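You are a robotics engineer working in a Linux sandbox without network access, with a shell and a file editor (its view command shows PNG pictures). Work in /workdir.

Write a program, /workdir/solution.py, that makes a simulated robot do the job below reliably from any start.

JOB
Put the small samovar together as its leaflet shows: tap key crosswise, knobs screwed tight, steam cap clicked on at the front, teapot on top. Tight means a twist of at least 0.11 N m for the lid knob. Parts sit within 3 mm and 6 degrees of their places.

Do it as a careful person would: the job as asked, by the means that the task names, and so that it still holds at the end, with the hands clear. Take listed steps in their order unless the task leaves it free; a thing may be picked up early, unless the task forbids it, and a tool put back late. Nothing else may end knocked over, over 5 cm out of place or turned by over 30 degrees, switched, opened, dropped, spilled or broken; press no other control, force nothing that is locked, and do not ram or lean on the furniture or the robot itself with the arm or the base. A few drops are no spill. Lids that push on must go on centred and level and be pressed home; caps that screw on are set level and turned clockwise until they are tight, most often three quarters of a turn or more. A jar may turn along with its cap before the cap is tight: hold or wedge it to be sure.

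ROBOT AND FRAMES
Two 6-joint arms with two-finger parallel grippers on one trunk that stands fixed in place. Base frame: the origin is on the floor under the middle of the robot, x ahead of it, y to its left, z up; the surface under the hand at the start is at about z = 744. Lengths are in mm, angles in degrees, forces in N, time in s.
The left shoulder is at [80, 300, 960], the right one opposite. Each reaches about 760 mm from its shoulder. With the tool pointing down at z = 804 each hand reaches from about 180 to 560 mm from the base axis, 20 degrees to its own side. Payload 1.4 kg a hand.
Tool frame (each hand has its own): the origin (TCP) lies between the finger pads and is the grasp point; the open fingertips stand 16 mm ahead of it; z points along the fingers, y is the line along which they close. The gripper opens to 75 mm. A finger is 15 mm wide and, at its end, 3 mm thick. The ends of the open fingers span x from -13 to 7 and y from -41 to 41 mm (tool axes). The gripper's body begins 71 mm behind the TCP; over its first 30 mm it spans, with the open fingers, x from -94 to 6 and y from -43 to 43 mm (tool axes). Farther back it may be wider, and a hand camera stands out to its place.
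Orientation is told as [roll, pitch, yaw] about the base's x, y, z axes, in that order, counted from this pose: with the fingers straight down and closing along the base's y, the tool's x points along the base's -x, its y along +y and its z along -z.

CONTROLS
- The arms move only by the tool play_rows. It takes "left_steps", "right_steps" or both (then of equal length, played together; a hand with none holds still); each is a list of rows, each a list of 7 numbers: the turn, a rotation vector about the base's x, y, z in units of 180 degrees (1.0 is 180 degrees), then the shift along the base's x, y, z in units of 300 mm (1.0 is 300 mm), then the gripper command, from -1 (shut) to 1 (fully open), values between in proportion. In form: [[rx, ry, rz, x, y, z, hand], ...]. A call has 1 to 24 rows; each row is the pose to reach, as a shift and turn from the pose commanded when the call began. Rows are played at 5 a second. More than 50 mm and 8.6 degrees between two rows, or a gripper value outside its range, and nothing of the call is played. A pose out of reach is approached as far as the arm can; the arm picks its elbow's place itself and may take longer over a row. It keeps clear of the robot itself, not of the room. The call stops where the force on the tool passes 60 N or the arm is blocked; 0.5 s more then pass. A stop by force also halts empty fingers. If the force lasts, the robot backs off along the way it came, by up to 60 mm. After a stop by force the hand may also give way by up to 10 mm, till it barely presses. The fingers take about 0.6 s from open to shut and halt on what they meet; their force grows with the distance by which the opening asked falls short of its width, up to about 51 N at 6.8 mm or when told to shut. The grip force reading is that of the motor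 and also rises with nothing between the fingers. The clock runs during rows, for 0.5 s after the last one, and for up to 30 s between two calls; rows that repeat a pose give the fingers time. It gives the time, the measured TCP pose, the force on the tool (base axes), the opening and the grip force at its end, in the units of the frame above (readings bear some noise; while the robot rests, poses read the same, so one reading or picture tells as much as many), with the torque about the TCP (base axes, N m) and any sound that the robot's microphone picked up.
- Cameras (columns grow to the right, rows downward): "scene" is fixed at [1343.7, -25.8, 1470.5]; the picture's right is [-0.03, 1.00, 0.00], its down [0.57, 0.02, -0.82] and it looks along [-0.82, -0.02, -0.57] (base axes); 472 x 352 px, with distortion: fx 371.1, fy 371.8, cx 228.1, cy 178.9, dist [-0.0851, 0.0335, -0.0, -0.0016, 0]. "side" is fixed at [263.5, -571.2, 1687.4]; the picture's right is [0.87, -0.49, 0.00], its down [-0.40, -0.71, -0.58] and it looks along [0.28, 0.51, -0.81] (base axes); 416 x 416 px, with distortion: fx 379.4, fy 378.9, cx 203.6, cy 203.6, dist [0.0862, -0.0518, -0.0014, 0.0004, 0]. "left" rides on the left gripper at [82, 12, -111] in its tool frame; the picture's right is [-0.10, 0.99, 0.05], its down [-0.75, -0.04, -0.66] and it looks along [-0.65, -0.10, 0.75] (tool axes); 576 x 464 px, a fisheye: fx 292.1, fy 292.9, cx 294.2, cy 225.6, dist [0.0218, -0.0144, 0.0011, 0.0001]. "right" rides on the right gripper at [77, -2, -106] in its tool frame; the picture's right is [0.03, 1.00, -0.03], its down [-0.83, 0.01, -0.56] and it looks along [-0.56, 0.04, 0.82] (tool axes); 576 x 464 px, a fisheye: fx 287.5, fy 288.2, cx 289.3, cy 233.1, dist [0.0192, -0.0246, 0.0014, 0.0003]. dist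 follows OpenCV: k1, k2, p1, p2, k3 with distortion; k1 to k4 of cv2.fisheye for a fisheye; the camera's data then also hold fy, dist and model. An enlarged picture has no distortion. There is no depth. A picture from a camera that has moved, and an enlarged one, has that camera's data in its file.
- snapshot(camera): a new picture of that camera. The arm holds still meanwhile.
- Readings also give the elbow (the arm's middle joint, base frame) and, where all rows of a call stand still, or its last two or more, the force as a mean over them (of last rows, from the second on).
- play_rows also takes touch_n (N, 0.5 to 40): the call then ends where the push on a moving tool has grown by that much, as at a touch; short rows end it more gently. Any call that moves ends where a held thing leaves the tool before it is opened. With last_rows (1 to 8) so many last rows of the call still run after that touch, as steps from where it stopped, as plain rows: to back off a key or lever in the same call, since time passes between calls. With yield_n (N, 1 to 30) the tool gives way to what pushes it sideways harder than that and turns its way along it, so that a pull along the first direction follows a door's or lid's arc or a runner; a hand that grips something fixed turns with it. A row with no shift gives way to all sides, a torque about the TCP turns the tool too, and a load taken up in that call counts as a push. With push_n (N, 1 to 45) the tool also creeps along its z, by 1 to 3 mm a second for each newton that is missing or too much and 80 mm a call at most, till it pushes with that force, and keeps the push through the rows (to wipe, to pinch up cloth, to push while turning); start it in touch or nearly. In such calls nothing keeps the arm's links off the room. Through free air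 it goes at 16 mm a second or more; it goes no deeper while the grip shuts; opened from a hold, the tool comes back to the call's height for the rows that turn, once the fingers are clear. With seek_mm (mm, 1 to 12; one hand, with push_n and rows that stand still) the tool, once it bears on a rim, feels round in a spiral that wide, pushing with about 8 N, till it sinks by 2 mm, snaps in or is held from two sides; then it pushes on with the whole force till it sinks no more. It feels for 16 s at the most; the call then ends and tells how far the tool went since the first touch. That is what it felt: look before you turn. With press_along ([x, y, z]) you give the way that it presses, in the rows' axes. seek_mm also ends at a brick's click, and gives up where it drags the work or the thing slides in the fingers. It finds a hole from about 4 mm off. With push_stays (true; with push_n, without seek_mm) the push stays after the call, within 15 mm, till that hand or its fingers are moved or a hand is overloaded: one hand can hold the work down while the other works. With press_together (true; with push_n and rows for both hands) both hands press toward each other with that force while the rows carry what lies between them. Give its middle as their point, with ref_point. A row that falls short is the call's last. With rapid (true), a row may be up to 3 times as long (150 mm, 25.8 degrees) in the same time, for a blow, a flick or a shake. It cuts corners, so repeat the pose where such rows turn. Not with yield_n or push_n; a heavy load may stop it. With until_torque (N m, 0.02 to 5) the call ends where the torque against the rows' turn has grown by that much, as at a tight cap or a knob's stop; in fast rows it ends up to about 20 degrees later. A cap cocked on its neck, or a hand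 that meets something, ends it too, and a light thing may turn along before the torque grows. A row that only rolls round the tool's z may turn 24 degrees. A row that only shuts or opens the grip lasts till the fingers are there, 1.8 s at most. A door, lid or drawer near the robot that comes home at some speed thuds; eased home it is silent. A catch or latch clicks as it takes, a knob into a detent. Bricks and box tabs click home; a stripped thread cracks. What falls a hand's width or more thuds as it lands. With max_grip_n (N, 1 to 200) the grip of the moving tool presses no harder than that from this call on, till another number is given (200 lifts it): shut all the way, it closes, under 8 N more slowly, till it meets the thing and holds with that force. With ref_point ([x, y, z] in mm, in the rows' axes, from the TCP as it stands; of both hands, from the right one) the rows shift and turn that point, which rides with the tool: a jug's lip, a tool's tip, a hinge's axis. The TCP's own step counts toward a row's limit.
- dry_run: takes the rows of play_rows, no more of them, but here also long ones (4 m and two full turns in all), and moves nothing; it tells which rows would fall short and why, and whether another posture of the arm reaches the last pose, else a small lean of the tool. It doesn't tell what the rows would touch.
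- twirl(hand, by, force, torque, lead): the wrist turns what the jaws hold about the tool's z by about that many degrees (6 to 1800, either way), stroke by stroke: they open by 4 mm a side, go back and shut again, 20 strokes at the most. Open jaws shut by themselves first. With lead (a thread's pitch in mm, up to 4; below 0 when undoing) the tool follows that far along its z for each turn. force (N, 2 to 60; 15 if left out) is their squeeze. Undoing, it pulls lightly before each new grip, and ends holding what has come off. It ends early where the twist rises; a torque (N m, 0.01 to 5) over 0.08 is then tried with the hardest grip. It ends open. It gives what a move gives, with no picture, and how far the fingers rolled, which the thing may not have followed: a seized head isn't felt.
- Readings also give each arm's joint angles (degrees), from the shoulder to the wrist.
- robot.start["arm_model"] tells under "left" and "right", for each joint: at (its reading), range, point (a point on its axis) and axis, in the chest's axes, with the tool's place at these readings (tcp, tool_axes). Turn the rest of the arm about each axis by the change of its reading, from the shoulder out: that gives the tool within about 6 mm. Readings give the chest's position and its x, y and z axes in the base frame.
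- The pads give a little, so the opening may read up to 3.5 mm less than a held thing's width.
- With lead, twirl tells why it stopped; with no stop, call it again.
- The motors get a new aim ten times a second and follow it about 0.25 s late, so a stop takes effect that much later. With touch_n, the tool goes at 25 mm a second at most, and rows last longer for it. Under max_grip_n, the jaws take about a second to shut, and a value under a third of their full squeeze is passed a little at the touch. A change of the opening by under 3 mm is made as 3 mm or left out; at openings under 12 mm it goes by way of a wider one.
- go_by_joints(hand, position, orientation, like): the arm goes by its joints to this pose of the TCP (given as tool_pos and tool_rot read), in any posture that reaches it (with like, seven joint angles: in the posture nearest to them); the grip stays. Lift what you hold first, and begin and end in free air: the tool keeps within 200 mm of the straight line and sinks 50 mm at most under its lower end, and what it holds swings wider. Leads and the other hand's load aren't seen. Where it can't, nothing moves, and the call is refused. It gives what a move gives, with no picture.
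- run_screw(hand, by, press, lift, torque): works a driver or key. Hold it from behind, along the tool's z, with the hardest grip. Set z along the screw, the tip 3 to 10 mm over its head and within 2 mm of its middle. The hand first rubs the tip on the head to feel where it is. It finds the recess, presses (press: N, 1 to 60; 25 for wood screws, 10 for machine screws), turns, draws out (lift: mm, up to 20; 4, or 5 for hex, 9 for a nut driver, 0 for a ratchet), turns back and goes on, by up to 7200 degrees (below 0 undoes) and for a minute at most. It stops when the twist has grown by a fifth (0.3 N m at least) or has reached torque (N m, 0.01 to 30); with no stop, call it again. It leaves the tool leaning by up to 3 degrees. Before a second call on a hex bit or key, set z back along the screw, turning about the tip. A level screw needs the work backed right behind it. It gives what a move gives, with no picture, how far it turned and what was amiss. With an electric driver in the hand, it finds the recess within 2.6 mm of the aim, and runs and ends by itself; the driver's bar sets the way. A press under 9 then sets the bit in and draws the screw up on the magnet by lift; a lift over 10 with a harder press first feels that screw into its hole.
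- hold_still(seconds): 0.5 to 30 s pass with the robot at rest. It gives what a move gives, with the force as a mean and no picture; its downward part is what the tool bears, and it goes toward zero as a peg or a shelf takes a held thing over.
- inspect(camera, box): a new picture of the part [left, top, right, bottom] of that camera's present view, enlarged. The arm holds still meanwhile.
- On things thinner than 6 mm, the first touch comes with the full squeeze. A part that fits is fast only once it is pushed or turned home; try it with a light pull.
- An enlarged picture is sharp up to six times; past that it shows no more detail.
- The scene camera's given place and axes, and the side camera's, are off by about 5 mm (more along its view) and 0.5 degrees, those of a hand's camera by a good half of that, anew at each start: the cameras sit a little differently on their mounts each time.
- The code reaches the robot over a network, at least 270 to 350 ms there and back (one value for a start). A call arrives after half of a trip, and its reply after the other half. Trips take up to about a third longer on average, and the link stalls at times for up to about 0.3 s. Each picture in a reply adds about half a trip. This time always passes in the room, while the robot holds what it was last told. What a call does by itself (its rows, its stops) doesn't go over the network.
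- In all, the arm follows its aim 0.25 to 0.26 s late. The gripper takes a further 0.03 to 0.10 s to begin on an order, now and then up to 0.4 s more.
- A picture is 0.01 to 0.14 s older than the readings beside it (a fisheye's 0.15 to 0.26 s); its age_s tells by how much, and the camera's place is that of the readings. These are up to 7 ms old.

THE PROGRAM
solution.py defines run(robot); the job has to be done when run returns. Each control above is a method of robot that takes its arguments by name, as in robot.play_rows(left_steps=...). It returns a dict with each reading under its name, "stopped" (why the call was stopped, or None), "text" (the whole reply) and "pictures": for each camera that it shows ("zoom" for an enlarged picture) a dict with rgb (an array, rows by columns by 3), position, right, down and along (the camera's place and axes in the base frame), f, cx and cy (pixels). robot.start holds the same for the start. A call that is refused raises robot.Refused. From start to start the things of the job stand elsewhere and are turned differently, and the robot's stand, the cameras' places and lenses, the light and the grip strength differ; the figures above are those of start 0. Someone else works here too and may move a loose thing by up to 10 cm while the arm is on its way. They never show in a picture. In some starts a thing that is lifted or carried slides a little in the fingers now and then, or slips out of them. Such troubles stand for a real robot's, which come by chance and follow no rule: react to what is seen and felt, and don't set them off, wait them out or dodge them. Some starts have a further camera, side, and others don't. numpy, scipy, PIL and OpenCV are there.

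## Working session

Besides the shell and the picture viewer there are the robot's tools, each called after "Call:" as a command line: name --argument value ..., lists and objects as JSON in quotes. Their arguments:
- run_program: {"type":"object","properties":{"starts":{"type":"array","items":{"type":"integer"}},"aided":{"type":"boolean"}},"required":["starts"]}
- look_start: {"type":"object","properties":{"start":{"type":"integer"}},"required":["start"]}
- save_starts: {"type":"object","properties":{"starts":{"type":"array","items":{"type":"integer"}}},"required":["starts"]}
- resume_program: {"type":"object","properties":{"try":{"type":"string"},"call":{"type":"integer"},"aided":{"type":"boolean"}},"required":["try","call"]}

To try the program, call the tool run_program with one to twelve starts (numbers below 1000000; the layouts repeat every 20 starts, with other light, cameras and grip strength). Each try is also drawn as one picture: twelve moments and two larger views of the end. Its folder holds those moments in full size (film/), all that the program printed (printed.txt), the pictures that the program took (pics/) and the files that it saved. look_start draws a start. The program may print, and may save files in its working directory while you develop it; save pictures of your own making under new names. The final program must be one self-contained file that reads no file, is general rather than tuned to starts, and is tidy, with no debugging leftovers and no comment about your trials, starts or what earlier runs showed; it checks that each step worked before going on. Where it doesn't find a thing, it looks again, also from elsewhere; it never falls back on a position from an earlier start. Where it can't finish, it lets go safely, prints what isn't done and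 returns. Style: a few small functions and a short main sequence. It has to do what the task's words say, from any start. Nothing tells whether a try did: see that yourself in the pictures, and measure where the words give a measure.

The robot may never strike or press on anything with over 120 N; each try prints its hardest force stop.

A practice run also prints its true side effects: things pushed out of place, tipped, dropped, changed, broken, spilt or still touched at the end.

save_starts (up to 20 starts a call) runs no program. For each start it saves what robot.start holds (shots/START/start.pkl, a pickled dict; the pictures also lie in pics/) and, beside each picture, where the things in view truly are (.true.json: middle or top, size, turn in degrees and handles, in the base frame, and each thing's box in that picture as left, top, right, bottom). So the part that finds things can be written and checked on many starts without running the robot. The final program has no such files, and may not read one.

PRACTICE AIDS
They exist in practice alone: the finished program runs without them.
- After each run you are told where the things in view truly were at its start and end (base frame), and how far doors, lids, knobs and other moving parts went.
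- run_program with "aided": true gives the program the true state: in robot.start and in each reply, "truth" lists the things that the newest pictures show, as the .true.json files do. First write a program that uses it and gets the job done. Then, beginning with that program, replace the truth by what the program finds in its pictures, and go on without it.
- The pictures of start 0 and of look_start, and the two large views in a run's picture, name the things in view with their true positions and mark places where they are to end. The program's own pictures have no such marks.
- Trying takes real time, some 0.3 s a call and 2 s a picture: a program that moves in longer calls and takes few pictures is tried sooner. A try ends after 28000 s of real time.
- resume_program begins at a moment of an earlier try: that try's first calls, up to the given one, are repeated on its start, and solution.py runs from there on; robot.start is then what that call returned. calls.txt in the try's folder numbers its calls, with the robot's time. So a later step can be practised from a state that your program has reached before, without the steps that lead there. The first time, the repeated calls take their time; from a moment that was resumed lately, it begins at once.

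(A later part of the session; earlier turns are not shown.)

```bash
cd /workdir && cat src/c_vision.py src/d_arm.py
```

```text
# ---------------------------------------------------------------- pictures

class Lens:
    """A camera's data: turns points in the camera's axes into pixels."""

    def __init__(self, data):
        u, _, v = np.linalg.svd(np.array([data["right"], data["down"], data["along"]], float).T)
        self.pose = pose(u @ v, data["position"])
        self.focal = np.array([data["f"], data.get("fy", data["f"])])
        self.middle = np.array([data["cx"], data["cy"]])
        self.size = np.array(data["rgb"].shape[1::-1])
        self.model, self.dist = data.get("model"), data.get("dist")

    def pixels(self, points):
        if self.model == "fisheye":
            r = norm(points[..., :2], axis=-1, keepdims=True) + 1e-9
            angle = np.arctan2(r, points[..., 2:])
            flat = points[..., :2] / r * angle * np.polyval([*self.dist[3::-1], 1], np.minimum(angle, 1.5) ** 2)
        else:
            flat = points[..., :2] / np.maximum(points[..., 2:], 1e-3)
            if self.model == "radial":
                r2 = np.minimum((flat ** 2).sum(-1, keepdims=True), 1)
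                flat = flat * (1 + self.dist[0] * r2 + self.dist[1] * r2 ** 2)
        return flat * self.focal + self.middle


class Picture(Lens):
    """An enlarged picture. Its pose is the camera's in the frame in which things are fitted."""

    def __init__(self, data):
        super().__init__(data)
        self.rgb = data["rgb"]
        self.blockers, self.riders = [], 0
        self._fields = {}

    def project(self, points):
        return self.pixels(apply(inv(self.pose), points))

    def move(self, change):
        """Moves the camera, and with it the first blockers, which ride on its hand."""
        self.pose = change @ self.pose
        self.blockers = [(shape, change @ T if k < self.riders else T) for k, (shape, T) in enumerate(self.blockers)]

    def rays(self, pixels):
        flat = (np.asarray(pixels, float) - self.middle) / self.focal
        return unit(np.concatenate([flat, np.ones_like(flat[..., :1])], -1)) @ self.pose[:3, :3].T

    def scale(self, point):
        """Pixels to the millimetre at a point."""
        return self.focal[0] / max(apply(inv(self.pose), point)[2], 1)

    @cached_property
    def tones(self):
        return 20 * np.sqrt(self.rgb.astype(np.float32) + 12)

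    @cached_property
    def smooth(self):
        return cv2.GaussianBlur(self.tones, (0, 0), 0.9)

    def field(self, step):
        """How clear an edge is at each pixel and which way it runs, as a doubled angle, in a picture step times smaller."""
        if step not in self._fields:
            small = cv2.GaussianBlur(self.tones, (0, 0), 0.5 + 0.6 * step)[::step, ::step]
            gx, gy = cv2.Sobel(small, -1, 1, 0) / 8, cv2.Sobel(small, -1, 0, 1) / 8
            xx, yy, xy = (cv2.GaussianBlur((a * b).sum(2), (0, 0), 0.6) for a, b in ((gx, gx), (gy, gy), (gx, gy)))
            around = cv2.dilate(xx + yy, np.ones((5, 5), np.uint8))
            self._fields[step] = np.dstack([xx - yy, 2 * xy]) / (0.6 * (xx + yy) + 0.4 * around + 12)[..., None]
        return self._fields[step]


def outline(picture, shape, T, count=300):
    """About count evenly spread points on the lines of a shape that show in a picture, and the lines' directions."""
    eye = apply(inv(T), picture.pose[:3, 3])
    e = shape.edges
    view = eye - (e[:, :3] + e[:, 3:6]) / 2
    faces = ((e[:, 6:9] * view).sum(1) > 0).astype(int) + ((e[:, 9:12] * view).sum(1) > 0)
    rows = np.flatnonzero(np.where(faces == 2, e[:, 13], (faces == 1) * e[:, 12]))
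    ends = picture.project(apply(T, e[rows, :6].reshape(-1, 2, 3)))
    length = norm(np.diff(np.clip(ends, -20, picture.size + 20), axis=1)[:, 0], axis=1)
    length *= ((ends.max(1) > 0) & (ends.min(1) < picture.size)).all(1)
    total = np.cumsum(length)
    if not len(total) or total[-1] < 10:
        return np.zeros((0, 3)), np.zeros((0, 3))
    marks = np.arange(0.5, total[-1], max(total[-1] / count / 1.5, 2.0))
    k = np.searchsorted(total, marks)
    a, b = e[rows[k], :3], e[rows[k], 3:6]
    points = b + (a - b) * ((total[k] - marks) / length[k])[:, None]
    pixels = picture.project(apply(T, points))
    keep = ((pixels > 3) & (pixels < picture.size - 4)).all(1)
    for other, place in [(shape, T), *picture.blockers]:
        if keep.any():
            keep[keep] = ~other.hides(apply(inv(place) @ T, points[keep]), apply(inv(place), picture.pose[:3, 3]))
    return points[keep], unit(b - a)[keep]


def normals(picture, T, points, ways):
    """Where outline points lie in a picture, and the outline's normals there."""
    pixels = picture.project(apply(T, points))
    along = unit(picture.project(apply(T, points + 0.1 * ways)) - pixels)
    return pixels, along[:, ::-1] * [1, -1]


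def edges_across(picture, pixels, across, reach):
    """The offsets along each normal, and at each offset how clear an edge peaks there and just where."""
    offsets = np.arange(-reach - 2, reach + 3)
    grid = (pixels[:, None] + offsets[:, None] * across[:, None]).astype(np.float32)
    along = (across[:, None, ::-1] * [1, -1]).astype(np.float32)
    strips = [cv2.remap(picture.smooth, grid + s * along, None, cv2.INTER_LINEAR, borderMode=cv2.BORDER_REPLICATE)
              for s in (-2, 0, 2)]
    strip = sum(strips) / 3
    slope = norm(strip[:, 2:] - strip[:, :-2], axis=2) / 2
    sideways = norm(strips[2] - strips[0], axis=2)[:, 2:-2] / 4
    before, peak, after = slope[:, :-2], slope[:, 1:-1], slope[:, 2:]
    clear = peak ** 2 / (peak ** 2 + 6 + 6 * sideways ** 2) * ((peak >= before) & (peak > after) & (peak > 1))
    return offsets[2:-2] + 0.5 * (after - before) / np.maximum(2 * peak - before - after, 1e-3) * (clear > 0), clear


def slopes(picture, T, points, pixels, across):
    """By how many pixels each part of a step would move the outline points along their normals."""
    world = apply(T, points)
    slope = np.stack([((picture.project(world + 0.01 * e) - pixels) * across).sum(1) / 0.01 for e in np.eye(3)], 1)
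    return np.c_[slope, np.radians(np.cross(world - T[:3, 3], slope))]


def trust_in(clear, off, width):
    return clear / (1 + (off / width) ** 2) ** 2


def pull(picture, T, points, ways, width):
    """For each outline point: how far off its likeliest edge lies, how far to trust that, and how a step would move it."""
    pixels, across = normals(picture, T, points, ways)
    offsets, clear = edges_across(picture, pixels, across, int(2.5 * width) + 1)
    likely = trust_in(clear, offsets, width)
    best = np.arange(len(points)), likely.argmax(1)
    return offsets[best], likely[best], slopes(picture, T, points, pixels, across)


class Fit:
    """A fitted pose, how well the outline matches (0 to 1), how many points it has and how closely they fix the pose."""

    def __init__(self, T, match=0.0, points=0, information=np.zeros((6, 6))):
        self.pose, self.match, self.points, self.information = T, match, points, information


def firmness(spread):
    return np.diag(1 / np.square(spread)) if np.ndim(spread) == 1 else np.linalg.inv(spread)


def explore(pictures, shape, T, prior, spread, scatter):
    """The best of many quick fits that begin at poses round T, with outlines scattered by about so many pixels."""
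    reach, stiffness, tables = int(6 * scatter) + 4, firmness(spread), []
    for picture in pictures:
        points, ways = outline(picture, shape, T, 320 // len(pictures))
        if len(points) > 5:
            pixels, across = normals(picture, T, points, ways)
            tables.append((*edges_across(picture, pixels, across, reach), slopes(picture, T, points, pixels, across)))
    if not tables:
        return T
    offsets, clear, slope = map(np.concatenate, zip(*tables))
    each, grid, squares = np.arange(len(slope)), np.arange(-reach, reach + 1), slope[:, :, None] * slope[:, None]
    steps = np.random.default_rng(0).multivariate_normal(np.zeros(6), np.linalg.inv(squares.mean(0) / scatter ** 2 + stiffness), 120)
    steps *= np.linspace(0, 1, len(steps))[:, None] ** 0.3
    for width in np.geomspace(0.7 * scatter + 0.6, 1.3, 3):
        likeliest = (clear[:, None] * np.float32(trust_in(1, grid - grid[:, None], width))).argmax(2)
        for _ in range(3):
            at = steps @ slope.T
            edge = each, likeliest[each, np.clip(np.round(at).astype(int) + reach, 0, 2 * reach)]
            off, strain = offsets[edge] - at, gap(T, prior) - steps
            trust = trust_in(clear[edge], off, width)
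            weight = trust / (2.5 * width) ** 2
            steps += np.linalg.solve(np.tensordot(weight, squares, 1) + stiffness, ((weight * off) @ slope + strain @ stiffness)[..., None])[..., 0]
    return moved(T, steps[(trust.mean(1) - 0.003 * (strain @ stiffness * strain).sum(1)).argmax()])


def refine(pictures, shape, T, prior, spread, widths=(4, 2.5, 1.5, 1.0), count=300):
    """Moves a pose till the shape's outline lies on the pictures' edges; spread tells how far prior may be off."""
    stiffness = firmness(spread)
    for width in widths:
        lines = [(p, *outline(p, shape, T, count)) for p in pictures]
        lines = [line for line in lines if len(line[1]) > 5]
        if not lines:
            return Fit(T)
        for _ in range(4):
            off, trust, slope = map(np.concatenate, zip(*(pull(p, T, points, ways, width) for p, points, ways in lines)))
            weighted = slope.T * trust / (2.5 * width) ** 2
            information = weighted @ slope
            T = moved(T, np.linalg.solve(information + stiffness, weighted @ off + stiffness @ gap(T, prior)))
    return Fit(T, trust.mean(), len(trust), information)


def slide(picture, shape, T, reach, grain):
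    """Slides a shape's outline over a picture by up to reach mm, in steps of about grain mm.

    Gives the score of every shift, and a function that tells which pixel the shape's centre has after a shift.
    """
    centre = apply(T, shape.centre)
    step = int(np.clip(round(grain * picture.scale(centre)), 1, 8))
    r = int(np.clip(reach * picture.scale(centre), step, picture.size.max()) / step)
    points, ways = outline(picture, shape, T, 110)
    scores = np.zeros((2 * r + 1, 2 * r + 1), np.float32)
    if len(points) > 12:
        pixels, across = normals(picture, T, points, ways)
        field = picture.field(step)
        first, second = (np.pad(field[..., k], r + 1) for k in (0, 1))
        for (u, v), (x, y) in zip(np.round(pixels / step).astype(int) + 1, across.astype(np.float32)):
            window = slice(v, v + 2 * r + 1), slice(u, u + 2 * r + 1)
            scores += first[window] * (x * x - y * y) + second[window] * (2 * x * y)
        scores /= len(points) + 8
    return scores, picture.project(centre) + step * (np.moveaxis(np.indices(scores.shape)[::-1], 0, -1) - r)


def peaks(scores, count):
    """The places of the highest local maxima."""
    rows, columns = np.nonzero((scores >= cv2.dilate(scores, np.ones((5, 5), np.uint8))) & (scores > 0))
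    order = np.argsort(-scores[rows, columns])[:count]
    return list(zip(rows[order], columns[order]))


def best_turn(picture, shape, T, turns):
    """Turns a pose about its own axis, within a range, till the shape's marks lie on the picture's edges."""
    def score(turn):
        points, ways = outline(picture, shape.marks, T @ spin(turn), 70)
        return pull(picture, T @ spin(turn), points, ways, 2.5)[1].sum() / (len(points) + 10) if len(points) else 0

    def merit(U):
        points, ways = outline(picture, shape.marks, U, 3000)
        favour = 1.25 if abs(gap(T, U)[5]) < 6 else 1
        return favour * (pull(picture, U, points, ways, 1.0)[1] - 0.15).sum() if len(points) else 0

    step = np.clip(np.degrees(4 / picture.scale(T[:3, 3]) / shape.radius), 0.8, 3)
    angles = np.arange(-turns, turns, step)
    tops = [T @ spin(angles[k]) for _, k in peaks(np.array([[score(a) for a in angles]], np.float32), 10 if turns > 30 else 4)]
    return max([refine([picture], shape, U, U, [2, 2, 2, 1, 1, 2], (2, 1.2)).pose for U in [T] + tops], key=merit)


def candidates(picture, shape, guesses, reach, level):
    """Poses near the guessed ones at which the outline may lie, each with its guess, the likeliest first.

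    With level, they keep the guesses' heights; else their distances from the camera.
    """
    found, eye = [], picture.pose[:3, 3]
    for T in guesses:
        scores, pixels = slide(picture, shape, T, reach, shape.radius / 40)
        line = apply(T, shape.centre) - eye
        for place in peaks(scores, 3):
            ray = picture.rays(pixels[place])
            turn = swing(line, ray)
            change = shift(*(ray * line[2] / ray[2] - line)) if level else pose(turn, eye - turn @ eye)
            found.append((scores[place], change @ T, change @ T if level else T))
    found.sort(key=lambda f: -f[0])
    return [(start, guess) for score, start, guess in found if score > 0.5 * found[0][0]]


def locate(pictures, shape, starts, spread, turns=0, merit=lambda fit: fit.match * fit.points / (fit.points + 10)):
    """The best fit of a shape from some candidates; spread gives how far a guess may be off."""
    fits = [(refine(pictures[:1], shape.core if turns > 30 else shape, start, guess, spread(guess), (5, 3, 2), 160), guess)
            for start, guess in starts]
    if not fits:
        return Fit(np.eye(4))
    best, guess = max(fits, key=lambda f: merit(f[0]))
    scatter = np.clip(0.02 * shape.radius * pictures[0].scale(best.pose[:3, 3]), 1.5, 5)
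    T = rough = explore(pictures[:1], shape.core if turns > 30 else shape, best.pose, guess, spread(guess), scatter)
    if shape.marks and turns:
        T = best_turn(pictures[0], shape, rough, turns)
        guess = guess @ spin(gap(rough, T)[5])
    T = explore(pictures, shape, T, guess, spread(guess), max(scatter / 2, 1.5))
    return refine(pictures, shape, T, guess, spread(guess), (1.5, 1.0), 400)


def fit_near(picture, shape, guesses, reach, spread, turns=0, grain=0.05):
    """The best fit of a shape within reach of any guessed pose; grain is the share by which its distance is varied."""
    line = apply(guesses[0], shape.centre) - picture.pose[:3, 3]
    count = int(0.7 * reach / (grain * norm(line)))
    guesses = [shift(*(grain * k * line)) @ T for T in guesses for k in range(-count, count + 1)]
    starts = candidates(picture, shape.core if turns > 30 else shape, guesses, reach, level=False)
    return locate([picture], shape, starts[:6], lambda _: spread, turns)


def enlarge(robot, camera, lens, point, radius):
    """An enlarged picture of a ball, whose middle is given in the camera's axes."""
    sideways = unit(np.cross([0, 1, 0], point))
    rim = lens.pixels(point + radius * np.array([sideways, -sideways, *np.outer([1, -1], unit(np.cross(point, sideways)))]))
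    half = np.clip((rim.max(0) - rim.min(0)) / 2, lens.size.min() / 14, lens.size.min() * 0.4)
    middle = np.clip((rim.max(0) + rim.min(0)) / 2, half, lens.size - half)
    corners = np.round(np.r_[middle - half, middle + half]).astype(int).tolist()
    return Picture(robot.inspect(camera=camera, box=corners)["pictures"]["zoom"])


# ---------------------------------------------------------------- arms

DOWN = np.diag([-1.0, 1.0, -1.0])
LIMITS = np.array([[-148, -88, 24, -88, 2, -118], [173, 118, 175, 88, 178, 118]])
UPPER_ARM, FOREARM, WRIST, HAND_LENGTH, HAND_OFFSET = 264.0, 252.2, 74.0, 166.3, 44.0
STIFFNESS = np.radians([80, 80, 80, 10, 10, 10]) * 1000  # N mm per degree
QUIVER = np.array([0.35, 0.85, -0.85, -1.1, 0.5, 0.4])  # degrees that shake each joint free of its friction
WIDE_OPEN = 75.0
FINGERTIP = np.array([3.5, 0, 15.5])  # the corner that is lowest when the fingers lean forward


def aimed(bearing, lean, at=(0, 0, 0)):
    """A tool pose with level jaws, whose fingers point down and lean forward by lean toward a bearing."""
    return pose(rot(bearing * UP) @ rot([0, -lean, 0]) @ DOWN, at)


def posture(base, T):
    """For tool poses T of the arm at base: the degrees left to the nearest joint limit, the places of the elbow and
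    the wrist's two hinges, and the axes of the wrist's three joints."""
    x, z = T[..., :3, 0], T[..., :3, 2]
    hinge = T[..., :3, 3] - HAND_OFFSET * x - HAND_LENGTH * z - base
    out = unit(hinge * [1, 1, 0])
    across = np.cross(UP, out)
    pitch = np.arctan2(-z[..., 2], (z * out).sum(-1))
    ahead = out * np.cos(pitch)[..., None] - UP * np.sin(pitch)[..., None]
    wrist = hinge - WRIST * ahead
    r, h = (wrist * out).sum(-1) - 20, wrist[..., 2]
    bend = np.arccos(np.clip((r * r + h * h - UPPER_ARM ** 2 - FOREARM ** 2) / (2 * UPPER_ARM * FOREARM), -1, 1))
    lift = np.arctan2(h, r) + np.arctan2(FOREARM * np.sin(bend), UPPER_ARM + FOREARM * np.cos(bend))
    elbow = out * (20 + UPPER_ARM * np.cos(lift))[..., None] + UP * (UPPER_ARM * np.sin(lift))[..., None]
    pin = np.cross(across, ahead)
    roll = np.arctan2((np.cross(pin, x) * z).sum(-1), (pin * x).sum(-1))
    swivel = np.arctan2(out[..., 1], out[..., 0]) * -np.sign(base[1])
    sway = np.arcsin(np.clip((z * across).sum(-1), -1, 1))
    joints = np.degrees(np.stack([swivel, -lift, bend, pitch + lift - bend, sway, roll], -1)) + [0, 90, 13.8, -13.8, 90, 0]
    room = np.minimum((joints - LIMITS[0]) * [1, 1, 0.5, 1, 1, 1], LIMITS[1] - joints).min(-1)
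    return room, base + np.stack([elbow, wrist, hinge], -2), np.stack([across, pin, z], -1)


def joint_axes(base, T):
    """A point on each joint's axis, and the axes, from the shoulder out."""
    _, (elbow, wrist, hinge), axes = posture(base, T)
    across, pin, z = axes.T
    points = [base, base + 20 * np.cross(across, UP), elbow, wrist, hinge, hinge]
    return np.array(points), np.array([UP, across, across, across, pin, z])


def bent(base, T, angles):
    """A tool pose after the joints have turned on by some angles."""
    for point, axis, angle in reversed(list(zip(*joint_axes(base, T), angles))):
        T = about(point, angle * axis) @ T
    return T


def yielding(base, T, point, force):
    """By how many degrees the soft joints give way when the tool exerts a force at a point."""
    points, axes = joint_axes(base, T)
    return (np.cross(point - points, force) * axes).sum(1) / STIFFNESS


def glide(poses, base, length=8.0, angle=2.0):
    """Closely spaced poses through the given ones. The tool turns about the upright as the arm's joints allow."""
    path = [poses[0]]
    for A, B in zip(poses, poses[1:]):
        middle = heading(A[:3, 3] + B[:3, 3] - 2 * base)
        turn = wrap(heading(B[:, 1]) - 90 - middle) - wrap(heading(A[:, 1]) - 90 - middle)
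        rest = rotvec(rot(-turn * UP) @ B[:3, :3] @ A[:3, :3].T)
        count = int(max(norm(B[:3, 3] - A[:3, 3]) / length, np.hypot(turn, norm(rest)) / angle)) + 1
        share = np.arange(1, count + 1)[:, None] / count
        stretch = np.tile(np.eye(4), (count, 1, 1))
        stretch[:, :3, :3] = rot(share * turn * UP) @ rot(share * rest) @ A[:3, :3]
        stretch[:, :3, 3] = A[:3, 3] + share * (B[:3, 3] - A[:3, 3])
        path += list(stretch)


class Arm:
    """One arm with its camera. Its pose is the motors' reading, put right by what its pictures have shown."""

    def __init__(self, robot, hand, sounds):
        self.robot, self.hand, self.sounds = robot, hand, sounds
        self.side = 1 if hand == "left" else -1
        self.shoulder = np.array([60.0, 300.0 * self.side, 960.0])
        self.offset, self.slack, self.doubt = np.zeros(3), np.zeros(6), np.diag([0, 0.8, 0.8, 2.5, 2, 2.5]) ** 2
        self.held, self.hold, self.width, self.grip, self.knows_errors = None, None, 0.0, WIDE_OPEN, False
        self.take_in(robot.start)
        self.aim, self.sag, self.push = self.read, np.zeros(6), np.zeros(3)
        self.lens = Lens(robot.snapshot(camera=hand)["pictures"][hand])
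        self.mount = self.told_mount = inv(self.read) @ self.lens.pose
        self.finger_match = 0.15
        self.find_fingers()

    def find_fingers(self):
        """Puts the camera's place on the hand right by where it sees the fingers."""
        picture = self.look(self.pose[:3, 3], 58)
        (shape, T), = picture.blockers
        picture.blockers = []
        fit = fit_near(picture, shape, [T], 10, [3, 3, 3, 0.2, 0.2, 0.2], grain=0.015)
        if fit.match > self.finger_match:
            self.mount, self.finger_match = inv(fit.pose) @ T @ self.mount, fit.match

    def take_in(self, reply):
        turn = Rotation.from_euler("xyz", reply[f"{self.hand}_tool_rot"], degrees=True).as_matrix()
        self.read = pose(turn @ DOWN, reply[f"{self.hand}_tool_pos"])
        self.opening, self.reply = reply[f"{self.hand}_opening"], reply

    @property
    def base(self):
        return self.shoulder + self.offset

    @property
    def pose(self):
        return shift(*self.offset) @ bent(self.shoulder, self.read, self.slack)

    def aim_for(self, T, push):
        """The pose to command, so that the soft joints bring the tool to T, bear the held thing and push with a force."""
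        point, force = apply(T, FINGERTIP), push
        if self.held:
            point, force = (T @ self.hold)[:3, 3], push + self.held.weight * UP * (not self.held.seated)
        return moved(shift(*-self.offset) @ bent(self.base, T, yielding(self.base, T, point, force) - self.slack), self.sag)

    @property
    def twist(self):
        """The torque (N m) against a clockwise turn about the upright."""
        return self.reply[f"{self.hand}_moment"][2]

    @property
    def load(self):
        """The force (N) with which the tool presses down."""
        return self.reply[f"{self.hand}_force"][2]

    def learn_level(self, up, spread):
        """Learns the joints' errors from a direction that was seen and is known to be the upright."""
        axes, before = joint_axes(self.shoulder, self.read)[1].T[:2], self.pose
        self.doubt = self.doubt + np.diag([0, 0, 0, 0.02, 0.02, 0.02])
        error, weight = rotvec(swing(up, UP))[:2], np.linalg.inv(axes @ self.doubt @ axes.T + spread)
        if error @ weight @ error < 12:
            gain = self.doubt @ axes.T @ weight
            self.slack, self.doubt = self.slack + gain @ error, self.doubt - gain @ axes @ self.doubt
            self.offset = self.offset - gap(before, self.pose)[:3]

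    def play(self, aims, **options):
        """Commands poses, one to a row."""
        steps = np.array([gap(self.aim, T) for T in aims])
        rows = np.c_[steps[:, 3:] / 180, steps[:, :3] / 300, np.full(len(aims), 2 * self.grip / WIDE_OPEN - 1)]
        self.take_in(self.robot.play_rows(**{f"{self.hand}_steps": rows.tolist()}, **options))
        cut_short = self.reply["stopped"] or "out of reach" * ("out of reach" in self.reply["text"])
        self.aim, self.push = (self.read, np.zeros(3)) if cut_short else (aims[-1], self.push)
        self.sounds += re.findall("snap|pop", " ".join(re.findall("heard:.*", self.reply["text"])))
        if self.held and self.opening < 0.4 * self.width:
            self.held.lose(self.pose[:3, 3])
            self.held = None
            raise Trouble("it has slipped out of the fingers")
        if cut_short:
            raise Trouble(f"the {self.hand} arm has stopped short: {cut_short}")

    def rows(self, path, pace, push=np.zeros(3)):
        """The aims that take up a push and lead along a path by up to pace mm a row, with a gentle start and end."""
        ramp, self.push = np.linspace(self.push, push, int(norm(push - self.push) / 2) + 1)[1:], push
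        aims = [self.aim] + [self.aim_for(path[0], force) for force in ramp] + [self.aim_for(T, push) for T in path]
        sizes = [gap(A, B) for A, B in zip(aims, aims[1:])]
        way = np.r_[0, np.cumsum([max(norm(s[:3]) / pace, norm(s[3:]) / min(pace, 7.5), 1e-6) for s in sizes])]
        speeds = np.ones(int(way[-1]) + 2)
        speeds[[0, -1]] = 0.5
        marks = np.interp(np.cumsum(speeds) / speeds.sum() * way[-1], way, np.arange(len(way)))
        return [moved(aims[k], sizes[k] * (m - k)) for m in marks for k in [min(int(m), len(sizes) - 1)]]

    def follow(self, path, pace):
        rows = self.rows(path, pace)
        for first in range(0, len(rows), 22):
            self.play(rows[first:first + 22])

    def move(self, T):
        self.follow(glide([self.pose, T], self.base), 9)

    def creep(self, *path, push=np.zeros(3), pace=5.0):
        """Moves slowly along a short path. A fading quiver of the joints brings the tool to rest in spite of their friction."""
        rows = self.rows(path, pace, push)
        rows += [rows[-1]] * 13
        rows = [bent(self.shoulder, T, QUIVER * (-1) ** k * min(k / 15, 1)) for k, T in enumerate(rows[::-1])][::-1]
        for last in range((len(rows) - 1) % 24 + 1, len(rows) + 1, 24):
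            self.play(rows[max(last - 24, 0):last])

    def ease(self):
        """Takes back any push."""
        self.follow([self.pose], 7)

    def settle(self, T, within=0.7):
        """Moves to a pose close by and learns by how much the soft joints fall short. Tells whether the way was free."""
        before = self.sag
        for _ in range(5):
            self.creep(T)
            error = gap(self.pose, T)
            if norm(error[:2]) < within and abs(error[2]) < 1.3 * within and norm(error[3:]) < within:
                break
            self.sag = self.sag + error * (0.9 if norm(error[:3]) > 2 else 0.6)
            if norm((self.sag - before)[:3]) > 14:
                self.sag = before
                self.ease()
                return False
        return True

    def lower(self, T, beyond):
        """Lowers the tool to a pose, or up to some way beyond it, till it is held up. Gives the height that is left."""
        height = gap(T, self.pose)[2]
        while height > -beyond and gap(T, self.pose)[2] < height + 3:
            height = max(height - 4.5, -beyond)
            self.creep(raised(T, height))
        return gap(T, self.pose)[2]

    def set_grip(self, opening, **options):
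        before, self.grip = self.grip, float(np.clip(opening, 0, WIDE_OPEN))
        if options or self.grip != before:
            self.play([self.aim], **options)

    def look(self, point, radius):
        """An enlarged picture of a ball, which knows where the camera and the fingers are."""
        picture = enlarge(self.robot, self.hand, self.lens, apply(inv(self.pose @ self.mount), point), radius)
        self.read = picture.pose @ inv(self.told_mount)
        picture.pose = self.pose @ self.mount
        picture.blockers = [(fingers(round(self.opening)), self.pose)]
        return picture
```

```bash
cd /workdir && cat src/e_world.py src/f_plan.py
```

```text
# ---------------------------------------------------------------- things and where they are

BOARD_TOP = 9.0
TINTS = {"brass": lambda r, g, b: b < 0.62 * r,
         "dark": lambda r, g, b: (g < 125) & (b > 0.55 * r) & (b < 1.35 * r + 8),
         "white": lambda r, g, b: (g > 70) & (b > 0.55 * r) & (b < 1.3 * r),
         "blue": lambda r, g, b: (b > 1.1 * r + 8) & (b > g)}


class Thing:
    """A thing on the table.

    period: the turn after which it looks the same, 0 if it is round; tilts: the ways it may lie; home: where to look
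    first; grips: (height on its axis, width, turns about the axis) at which it may be taken; parent and seat: its place
    in the finished samovar; depth: how far it sinks into that place.
    """

    def __init__(self, name, shape, tint, period=0, tilts=(0,), home=None, grips=(), parent=None, seat=None, depth=0.0):
        self.name, self.shape, self.tint, self.period, self.tilts, self.home = name, shape, tint, period, tilts, home
        self.grips, self.parent, self.seat, self.depth = grips, parent, seat, depth
        self.pose, self.sure, self.seated, self.tight, self.done = None, False, False, False, False
        self.last_near, self.not_at, self.failures, self.turned = [], [], 0, 0
        self.squeeze, self.rest, self.weight, self.turn_tolerance, self.loose_fit = 30.0, 0.0, 0.15, 3.5, False
        self.pad_depths, self.skews, self.spare_grips = (9, 13) if len(tilts) > 1 else (9,), (0,), []

    @property
    def centre(self):
        return apply(self.pose, self.shape.centre)

    @property
    def goal(self):
        return self.parent.pose @ self.seat

    def lose(self, place):
        """Notes that it has gone missing near a place."""
        self.pose, self.seated, self.sure, self.turned, self.last_near = None, False, False, 0, [place]

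    def unspun(self, T, before):
        """A new pose; if the thing is round, without a turn about its axis from the pose before."""
        return T if self.period else pose(swing(before[:3, 2], T[:3, 2]) @ before[:3, :3], T[:3, 3])

    def resting(self, tilt, turn, place):
        """Its pose when it lies on a surface with its middle over a place."""
        R = rot(turn * UP) @ rot([tilt, 0, 0])
        middle = R @ self.shape.core.centre
        return pose(R, place - np.r_[middle[:2], (self.shape.corners @ R[2]).min() * (tilt > 0)])


class Bench:
    """The robot, the table's height and all things on the table."""

    def __init__(self, robot):
        self.robot, self.level, self.rng = robot, 744.0, np.random.default_rng(0)
        self.sounds = []
        self.arms = [Arm(robot, hand, self.sounds) for hand in HANDS]
        self.fixed = {name: Lens(data) for name, data in robot.start["pictures"].items() if name not in HANDS}
        self.views = {}
        round_about, flats = np.arange(0, 360, 10), np.arange(15, 360, 30)
        self.body = Thing("samovar", BODY, "brass", 360)
        left, right = self.boards = [Thing("lid board", RING_BOARD, "blue", 360), Thing("teapot board", BOARD, "blue", 180)]
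        self.key = Thing("tap key", KEY, "brass", 180, (0, 100), left, [(43, 6, (0, 180)), (43, 33, (90, 270))],
                         self.body, shift(0, -102.1, 65.6), 20)
        self.lid = Thing("lid", LID, "brass", 360, (0,), left, [(25.5, 49, flats)], self.body, shift(z=PAR['lid']['seat']), 54)
        self.knobs = [Thing(f"lid knob {k + 1}", KNOB, "dark", 0, (0, 90), left, [(24, 22.6, round_about)],
                            self.lid, shift(x, 0, 13), 10) for k, x in enumerate((-52.6, 52.6))]
        self.cap = Thing("steam cap", CAP, "brass", 0, (0, 90), right, [(11.5, 18.7, round_about)],
                         self.lid, shift(0, -48, 13), 8)
        self.crown = Thing("crown", CROWN, "brass", 0, (0,), right, [(36, 72, round_about)], self.lid, shift(z=31), 23)
        self.pot = Thing("teapot", POT, "white", 360, (0,), right, [(59, 46, flats)], self.lid, shift(z=62), 7)
        self.pot_lid = Thing("teapot lid", POT_LID, "white", 0, (0, 127), right, [(26, 14.8, round_about)],
                             self.pot, shift(z=53), 7)
        for small in (*self.knobs, self.cap):
            small.squeeze, small.rest = 200.0, 3.75
        self.lid.weight, self.crown.weight, self.pot.weight = 1.7, 0.5, 0.9
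        self.crown.loose_fit = self.pot.loose_fit = self.pot_lid.loose_fit = True
        self.lid.turn_tolerance, self.key.skews = 2.2, (0, 30, 60, 90, -60, -30)
        self.key.spare_grips = [(11, 11.8, (turn, turn + 180)) for turn in range(60, 121, 15)]
        self.parts = [self.key, self.lid, *self.knobs, self.cap, self.crown, self.pot, self.pot_lid]

    @property
    def clicked(self):
        """Whether the steam cap was heard to snap on, and not to pop off again."""
        return self.sounds[-1:] == ["snap"]

    def holder(self, thing):
        return next((arm for arm in self.arms if arm.held is thing), None)

    def standing(self, but=()):
        """The things whose places are known and that no hand holds."""
        return [t for t in (self.body, *self.boards, *self.parts)
                if t.pose is not None and t not in but and not self.holder(t)]

    def obstacles(self, but=(), with_boards=True):
        """Shapes and poses of all that the arms keep clear of."""
        found = [(t.shape, t.pose) for t in self.standing(but) if with_boards or t not in self.boards]
        if not with_boards and self.boards[0].pose is not None:
            found.append((RING, self.boards[0].pose))
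        return found + [(TRUNK, np.eye(4))]

    def free_places(self, thing, count=5):
        """Points on a board or on the table near a thing that are far from all other things and from the boards' edges."""
        grid = thing.centre + [(x, y, 0) for x in range(-180, 181, 15) for y in range(-180, 181, 15)]
        grid[:, 2] = [self.floor(p) for p in grid]
        flat = [all(self.floor(p + step) == p[2] for step in 36 * np.r_[np.eye(2, 3), -np.eye(2, 3)]) for p in grid]
        grid = grid[np.array(flat) & (abs(grid[:, 0] - 410) < 140)]
        low, high = (np.min([shape.distance(apply(inv(T), grid + height * UP), reach)
                             for shape, T in self.obstacles([thing], with_boards=False)], 0)
                     for height, reach in ((15, 60), (130, 110)))
        merit, places = low + 0.7 * high - 0.15 * norm(grid - thing.centre, axis=1), []
        for point in grid[np.argsort(-merit)]:
            if len(places) < count and all(norm(point - p) > 45 for p in places):
                places.append(point)
        return places

    def floor(self, point):
        """The height of the board or table under a point."""
        on_board = any((abs(apply(inv(b.pose), [*point[:2], self.level])[:2]) < [105, 135]).all()
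                       for b in self.boards if b.pose is not None)
        return self.level + BOARD_TOP * on_board

    def grounded(self, thing, T, eye):
        """A pose moved along the line of sight till the thing rests on what is under it."""
        line = apply(T, thing.shape.centre) - eye
        drop = self.floor(eye + line) - apply(T, thing.shape.corners)[:, 2].min()
        return shift(*(line * drop / line[2])) @ T if thing.grips else T

    def update(self, thing, T):
        """Notes a thing's new pose; the parts that sit on it go along."""
        for part in self.parts:
            if part.seated and part.parent is thing:
                self.update(part, T @ inv(thing.pose) @ part.pose)
        thing.pose = T

    def stack(self, thing):
        """The other things that make up the samovar, if this one is part of it."""
        members = [self.body] + [part for part in self.parts if part.seated]
        return [t for t in self.standing([thing]) if t in members and thing in members]

    def figure(self, thing):
        """The shape of a thing with the parts that are fast on it, hidden in part by the rest of the samovar."""
        plain, marks, bulk = list(thing.shape.plain), list(thing.shape.marked), []
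        for other in self.stack(thing):
            solids = [Placed(solid, inv(thing.pose) @ other.pose) for solid in other.shape.solids]
            shown = other.done and other.parent is thing is self.lid
            (bulk if not shown else plain if other is self.crown else marks).extend(solids)
        shape = Shape(*plain, marks=marks, bulk=bulk)
        for whole, own in ((shape, thing.shape), (shape.core, thing.shape.core)):
            whole.centre, whole.radius = own.centre, own.radius
        return shape

    def blocked(self, picture, thing):
        """The picture, told which loose things may hide this one."""
        view = copy.copy(picture)
        view.blockers = picture.blockers + [(a.held.shape, a.pose @ a.hold) for a in self.arms if a.held not in (None, thing)]
        view.riders = len(view.blockers)
        view.blockers += [(t.shape, t.pose) for t in self.standing([thing, *self.boards, *self.stack(thing)])]
        return view


# ---------------------------------------------------------------- planning

LEANS = np.r_[-130:-70:10, -70:80:5, 80:131:10]
PLAY = 14.0
SKEW_COST = 12.0
TRUNK = Shape(box((-130, 150), (-420, 420), (880, 920)), rod((0, 0, 900), (0, 0, 1500), 45),
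              *[rod((60, y, 900), (60, y, 1020), 55) for y in (-300, 300)])


@lru_cache(None)
def hand_balls(opening):
    """Rows of (x, y, z, radius) that cover the hand, with a margin that grows away from the fingertips."""
    balls = [(-44, 0, z, 35) for z in (-100, -133, -166)] + [(x, 5, -122, 12) for x in (0, 25, 50, 70)] + [(88, 5, -116, 21)]
    balls += [(x, y * max(27, opening / 2 + 5), -69, 19) for x in (-78, -44, -10) for y in (-1, -0.33, 0.33, 1)]
    for z, back, thick, count in [(14, -7, 3, 3), (8, -12, 4, 3), (0, -19, 5, 4), (-13, -30, 7, 4), (-28, -47, 12, 4),
                                  (-46, -80, 19, 5)]:
        balls += [(x, side * (opening + thick) / 2, z, thick / 2)
                  for x in np.linspace(back + thick / 2, 5.5 - thick / 2, count) for side in (-1, 1)]
    balls = np.array(balls, float)
    balls[:, 3] += 0.03 * norm(balls[:, :3], axis=1)
    return balls


def distance_of(points, radii, obstacles):
    """For each row of balls: how far the nearest one is from the obstacles, up to 30 mm."""
    result = np.full(points.shape[:2], 30.0)
    for shape, T in obstacles:
        near = np.nonzero(norm(points - apply(T, shape.centre), axis=2) < shape.radius + 30 + radii)
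        if len(near[0]):
            distance = shape.distance(apply(inv(T), points[near]), 75) - radii[near[1]]
            result[near] = np.minimum(result[near], distance)
    return result.min(1)


def clearance(bench, arm, poses, opening, obstacles, load=None):
    """For each tool pose: how far the arm and its load keep from the obstacles, and how far from the table."""
    balls = hand_balls(round(opening))
    if load:
        balls = np.vstack([balls, np.c_[apply(arm.hold, load.shape.balls[:, :3]), load.shape.balls[:, 3]]])
    points = balls[:, :3] @ poses[:, :3, :3].transpose(0, 2, 1) + poses[:, None, :3, 3]
    links = [[0.75, 0.25, 0], [0.5, 0.5, 0], [0.25, 0.75, 0], [0, 1, 0], [0, 0.5, 0.5]] @ posture(arm.base, poses)[1]
    points, radii = np.concatenate([points, links], 1), np.r_[balls[:, 3], np.full(5, 42.0)]
    return np.c_[distance_of(points, radii, obstacles), (points[..., 2] - radii).min(1) - bench.level]


def route(bench, arm, goal):
    """A clear path from the tool to a goal, through poses drawn at random where the straight way is barred."""
    obstacles, rng = bench.obstacles(), bench.rng
    if arm.held is bench.key and not bench.lid.seated:
        obstacles.append((Shape(rod((0, 0, 100), (0, 0, 500), 50)), bench.body.pose))

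    def apart(poses, T):
        cosine = ((poses[..., :3, :3] * T[:3, :3]).sum((-1, -2)) - 1) / 2
        return np.hypot(norm(poses[..., :3, 3] - T[:3, 3], axis=-1), 120 * np.arccos(np.clip(cosine, -1, 1)))

    def margins(poses):
        return np.c_[clearance(bench, arm, poses, arm.opening, obstacles, arm.held), posture(arm.base, poses)[0]]

    def free(poses):
        near_ends = [m - 1.5 + apart(poses, T)[:, None] * [0.12, 0.25, 0.02] for m, T in zip(at_ends, ends)]
        return (margins(poses) >= np.minimum(np.minimum(*near_ends), [18, 75, 4])).all(1)

    def drawn():
        T, spread = straight[int(np.clip(rng.uniform(-0.3, 1.3), 0, 0.999) * len(straight))], rng.uniform(15, 110)
        at = T[:3, 3] + spread * (rng.normal(size=3) + 0.7 * UP)
        if rng.random() < 0.3:
            return aimed(heading(at - arm.base) + rng.normal(0, 25), rng.uniform(10, 70), at)
        return pose(T[:3, :3] @ rot([0, rng.normal(0, 0.2 * spread), 0]), at)

    ends = np.array([arm.pose, goal])
    at_ends, straight = margins(ends), glide(ends, arm.base)
    if free(straight).all():
        return straight
    for count in (150, 500):
        nodes = np.array([drawn() for _ in range(count)])
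        nodes = np.concatenate([ends, nodes[free(nodes)]])
        to_go, queue, reached = apart(nodes, goal), [(0.0, 0.0, 0, [])], set()
        for _ in range(5 * count):
            while queue and queue[0][2] in reached:
                heapq.heappop(queue)
            if not queue:
                break
            _, length, k, before = heapq.heappop(queue)
            if before and not free(glide(nodes[[before[-1], k]], arm.base, 12, 5)).all():
                continue
            if k == 1:
                return glide(nodes[before + [k]], arm.base)
            reached.add(k)
            for i, step in enumerate(apart(nodes, nodes[k])):
                heapq.heappush(queue, (length + step + 1.3 * to_go[i], length + step, i, before + [k]))
    raise Trouble("no clear way for the arm")


@lru_cache(None)
def grasps(thing):
    """The kinds of grasp, as rows of (width, lean, cost), and for each kind the tool's poses in the thing's frame."""
    kinds, poses = [], []
    for (height, width, turns), depth, lean in itertools.product(thing.grips + thing.spare_grips, thing.pad_depths, LEANS):
        kinds.append((width, lean, min(((lean - 25) / 40) ** 2, 4) + (depth - thing.pad_depths[0]) / 3))
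        poses.append([aimed(turn, lean, height * UP) @ shift(1.5, 0, -depth) for turn in turns])
    if len(thing.tilts) > 1:  # lying, it may also be taken by its two ends
        for side, extra in itertools.product((-90, 90), range(0, thing.period or 1, 15)):
            kinds.append((2 * thing.shape.centre[2], 90, 4))
            poses.append([spin(turn + extra) @ pose(rot([side, 0, 0]) @ DOWN, thing.shape.centre) @ shift(1.5, 0, -10)
                          for turn in turns])
    return np.array(kinds), np.array(poses)


def backed_off(T, width, distance):
    """Tool poses drawn back from a grasp: sideways where the thing leaves the fingers no play, else up and back."""
    way = UP - T[..., :3, 2] if width + PLAY / 2 < WIDE_OPEN else 0.5 * UP + unit(T[..., :3, 0] * [1, 1, 0])
    T = T.copy()
    T[..., :3, 3] += distance * unit(way)
    return T


def vantage(T, width):
    """The tool poses from which a hand looks at a thing before and after a grasp."""
    return raised(backed_off(T, width, 55), 15)


def awkwardness(bench, arm, thing, T, tools, width, rise):
    """How awkward it is to come to a thing at pose T, or to raise it from there, with each of some tool poses."""
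    stops = np.stack([tools, backed_off(tools, width, 22), vantage(tools, width), raised(tools, rise)], 1)
    room = posture(arm.base, stops)[0].min(1)
    floor = min(apply(T, thing.shape.corners)[:, 2].min(), bench.level + BOARD_TOP) - bench.level
    opening, cost = min(width + PLAY, WIDE_OPEN), np.full(len(tools), np.inf)
    usable = np.flatnonzero((room > 3) & (abs(tools[:, 2, 1]) < 0.6))
    usable = usable[clearance(bench, arm, tools[usable], opening, [])[:, 1] > floor - 1]
    if len(usable):
        others = bench.obstacles([thing])
        near = clearance(bench, arm, tools[usable], opening, others + [(thing.shape, T)]) - [0, floor - 2]
        usable, near = usable[near.min(1) > -4], near.min(1)[near.min(1) > -4]
        far = clearance(bench, arm, stops[usable, 1:].reshape(-1, 4, 4), opening, others)[:, 0].reshape(-1, 3)
        clear = np.minimum(near, (far - [1, 6, 1]).min(1))
        sideways = wrap(heading(tools[usable, :3, 1].T) - 90 - heading(T[:3, 3] - arm.base))
        cost[usable] = (np.maximum(20 - room[usable], 0) / 11) ** 2 + (np.maximum(5 - clear, 0) / 3) ** 2 + (sideways / 90) ** 2
        spot, eyes = apply(T, (thing.depth + 3) * UP), (tools[usable] @ arm.mount)[:, None, :3, 3]
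        sight = spot + np.linspace(0.2, 0.8, 9)[:, None] * (eyes - spot)
        cost[usable] += np.clip((8 - distance_of(sight, np.zeros(9), others)) / 4, 0, 4)
    return cost


def grasp_costs(bench, thing, T, rise):
    """The awkwardness of each grasp of a thing at pose T, by arm, kind and turn."""
    kinds, poses = grasps(thing)
    costs = np.full((2, *poses.shape[:2]), np.inf)
    widths = [width for _, width, _ in thing.grips] if T[2, 2] > 0.98 else set(kinds[:, 0])
    for (k, arm), width in itertools.product(enumerate(bench.arms), widths):
        tools = T @ poses[kinds[:, 0] == width]
        cost = awkwardness(bench, arm, thing, T, tools.reshape(-1, 4, 4), width, rise)
        costs[k, kinds[:, 0] == width] = cost.reshape(tools.shape[:2])
    return costs


class Move:
    """One carrying of a thing: the arm, its grasp and the grasp's width, and the stopover it leads to, if any."""

    def __init__(self, bench, thing, taking, leaving, stopover=None):
        kinds, poses = grasps(thing)
        costs = taking + (leaving if thing.period == 360 else leaving.min(2, keepdims=True)) + kinds[:, 2:]
        costs = costs + thing.failures * np.random.default_rng(thing.failures).uniform(0, 2, (2, len(kinds), 1))
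        arm, kind, turn = np.unravel_index(costs.argmin(), costs.shape)
        self.cost, self.arm, self.grasp, self.width = costs.min(), bench.arms[arm], poses[kind, turn], kinds[kind, 0]
        self.lean, self.stopover = kinds[kind, 1], stopover


def stopovers(bench, thing):
    """Poses in which a thing may be set down for a new grasp."""
    standing, balls = thing.pose[2, 2] > 0.98, thing.shape.balls
    middle = apply(thing.pose, thing.shape.core.centre)
    places = [np.r_[middle[:2], bench.floor(middle)]] if standing and thing.period == 360 else bench.free_places(thing)
    poses = [thing.resting(0, turn, place) for place in places for turn in range(0, thing.period or 1, 30)]
    if not standing:
        poses += [thing.resting(tilt, turn, place) for tilt in thing.tilts[1:2] for place in places[:3] for turn in range(0, 360, 30)]
    others = bench.obstacles([thing], with_boards=False)
    return [T for T in poses if distance_of(apply(T, balls[:, :3])[None], balls[:, 3], others)[0] > 3]


def plan(bench, thing):
    """The next move of a part: to its seat, or to the first of up to two stopovers if no one grasp suits both ends."""
    def cheapest(costs, stops):
        moves = [Move(bench, thing, costs, there + onward + 3, T) for T, there, onward in stops]
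        return min([Move(bench, thing, costs, seating)] + moves, key=lambda move: move.cost)

    taking = grasp_costs(bench, thing, thing.pose, 30)
    seating = np.min([grasp_costs(bench, thing, thing.goal @ spin(skew), thing.depth + 25) + SKEW_COST * bool(skew)
                      for skew in thing.skews], 0)
    best = cheapest(taking, [])
    if best.cost > 7:
        stops = [(T, grasp_costs(bench, thing, T, 30), np.inf) for T in stopovers(bench, thing)]
        for _ in range(2):
            stops = [(T, there, cheapest(there, [s for s in stops if s[2] < 40]).cost) for T, there, _ in stops]
        best = cheapest(taking, stops)
    return best


def plan_turn(bench, thing, turn=0):
    """The grasp by which a seated part is best turned a little."""
    costs = np.maximum(*(grasp_costs(bench, thing, thing.pose @ spin(angle), 0) for angle in (0, turn)))
    return Move(bench, thing, costs, np.zeros_like(costs))


def plan_sweep(bench, key):
    """The grasp that would take the key by its faces if it stood crosswise, opened wide enough for it as it stands."""
    (widths, leans, _), (thin, wide) = grasps(key)[0].T, (width for _, width, _ in key.grips)
    costs = grasp_costs(bench, key, key.goal, 0) + 99 * ((widths > thin) | (leans < 25))[:, None]
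    move = Move(bench, key, costs, np.zeros_like(costs))
    move.grasp, move.width = spin(gap(key.pose, key.goal)[5]) @ move.grasp, wide
    return move


def plan_strokes(bench, knob):
    """The grasp from which a knob is best turned clockwise, with the angle of a stroke."""
    costs, moves = grasp_costs(bench, knob, knob.pose, 0), []
    for sweep in (40, 60, 90, 120, 150):
        ahead = [np.roll(costs, k, 2) for k in range(sweep // 10 + 1)]
        moves.append(Move(bench, knob, 0.7 * costs + np.mean(ahead, 0) + 0.3 * np.max(ahead, 0) + 360 / sweep, np.zeros_like(costs)))
        moves[-1].sweep = sweep
    return min(moves, key=lambda move: move.cost)


def steadying(bench, thing, force):
    """A push on a part that points into the samovar's foot, so that it keeps the samovar from sliding and tipping."""
    return force * unit(0.3 * (bench.body.pose[:3, 3] - thing.centre) - 130 * UP)


def plan_press(bench, cap):
    """The grasp in which the joints give way least when the cap is pressed hard."""
    costs = grasp_costs(bench, cap, cap.pose, 0)
    for k, kind, turn in np.argwhere(costs < 30):
        base, tool = bench.arms[k].base, cap.pose @ grasps(cap)[1][kind, turn]
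        angles = yielding(base, tool, cap.centre, steadying(bench, cap, 40))
        costs[k, kind, turn] += (norm(angles) / 10) ** 2 + max(8 - posture(base, bent(base, tool, angles))[0], 0)
    return Move(bench, cap, costs, np.zeros_like(costs))
```

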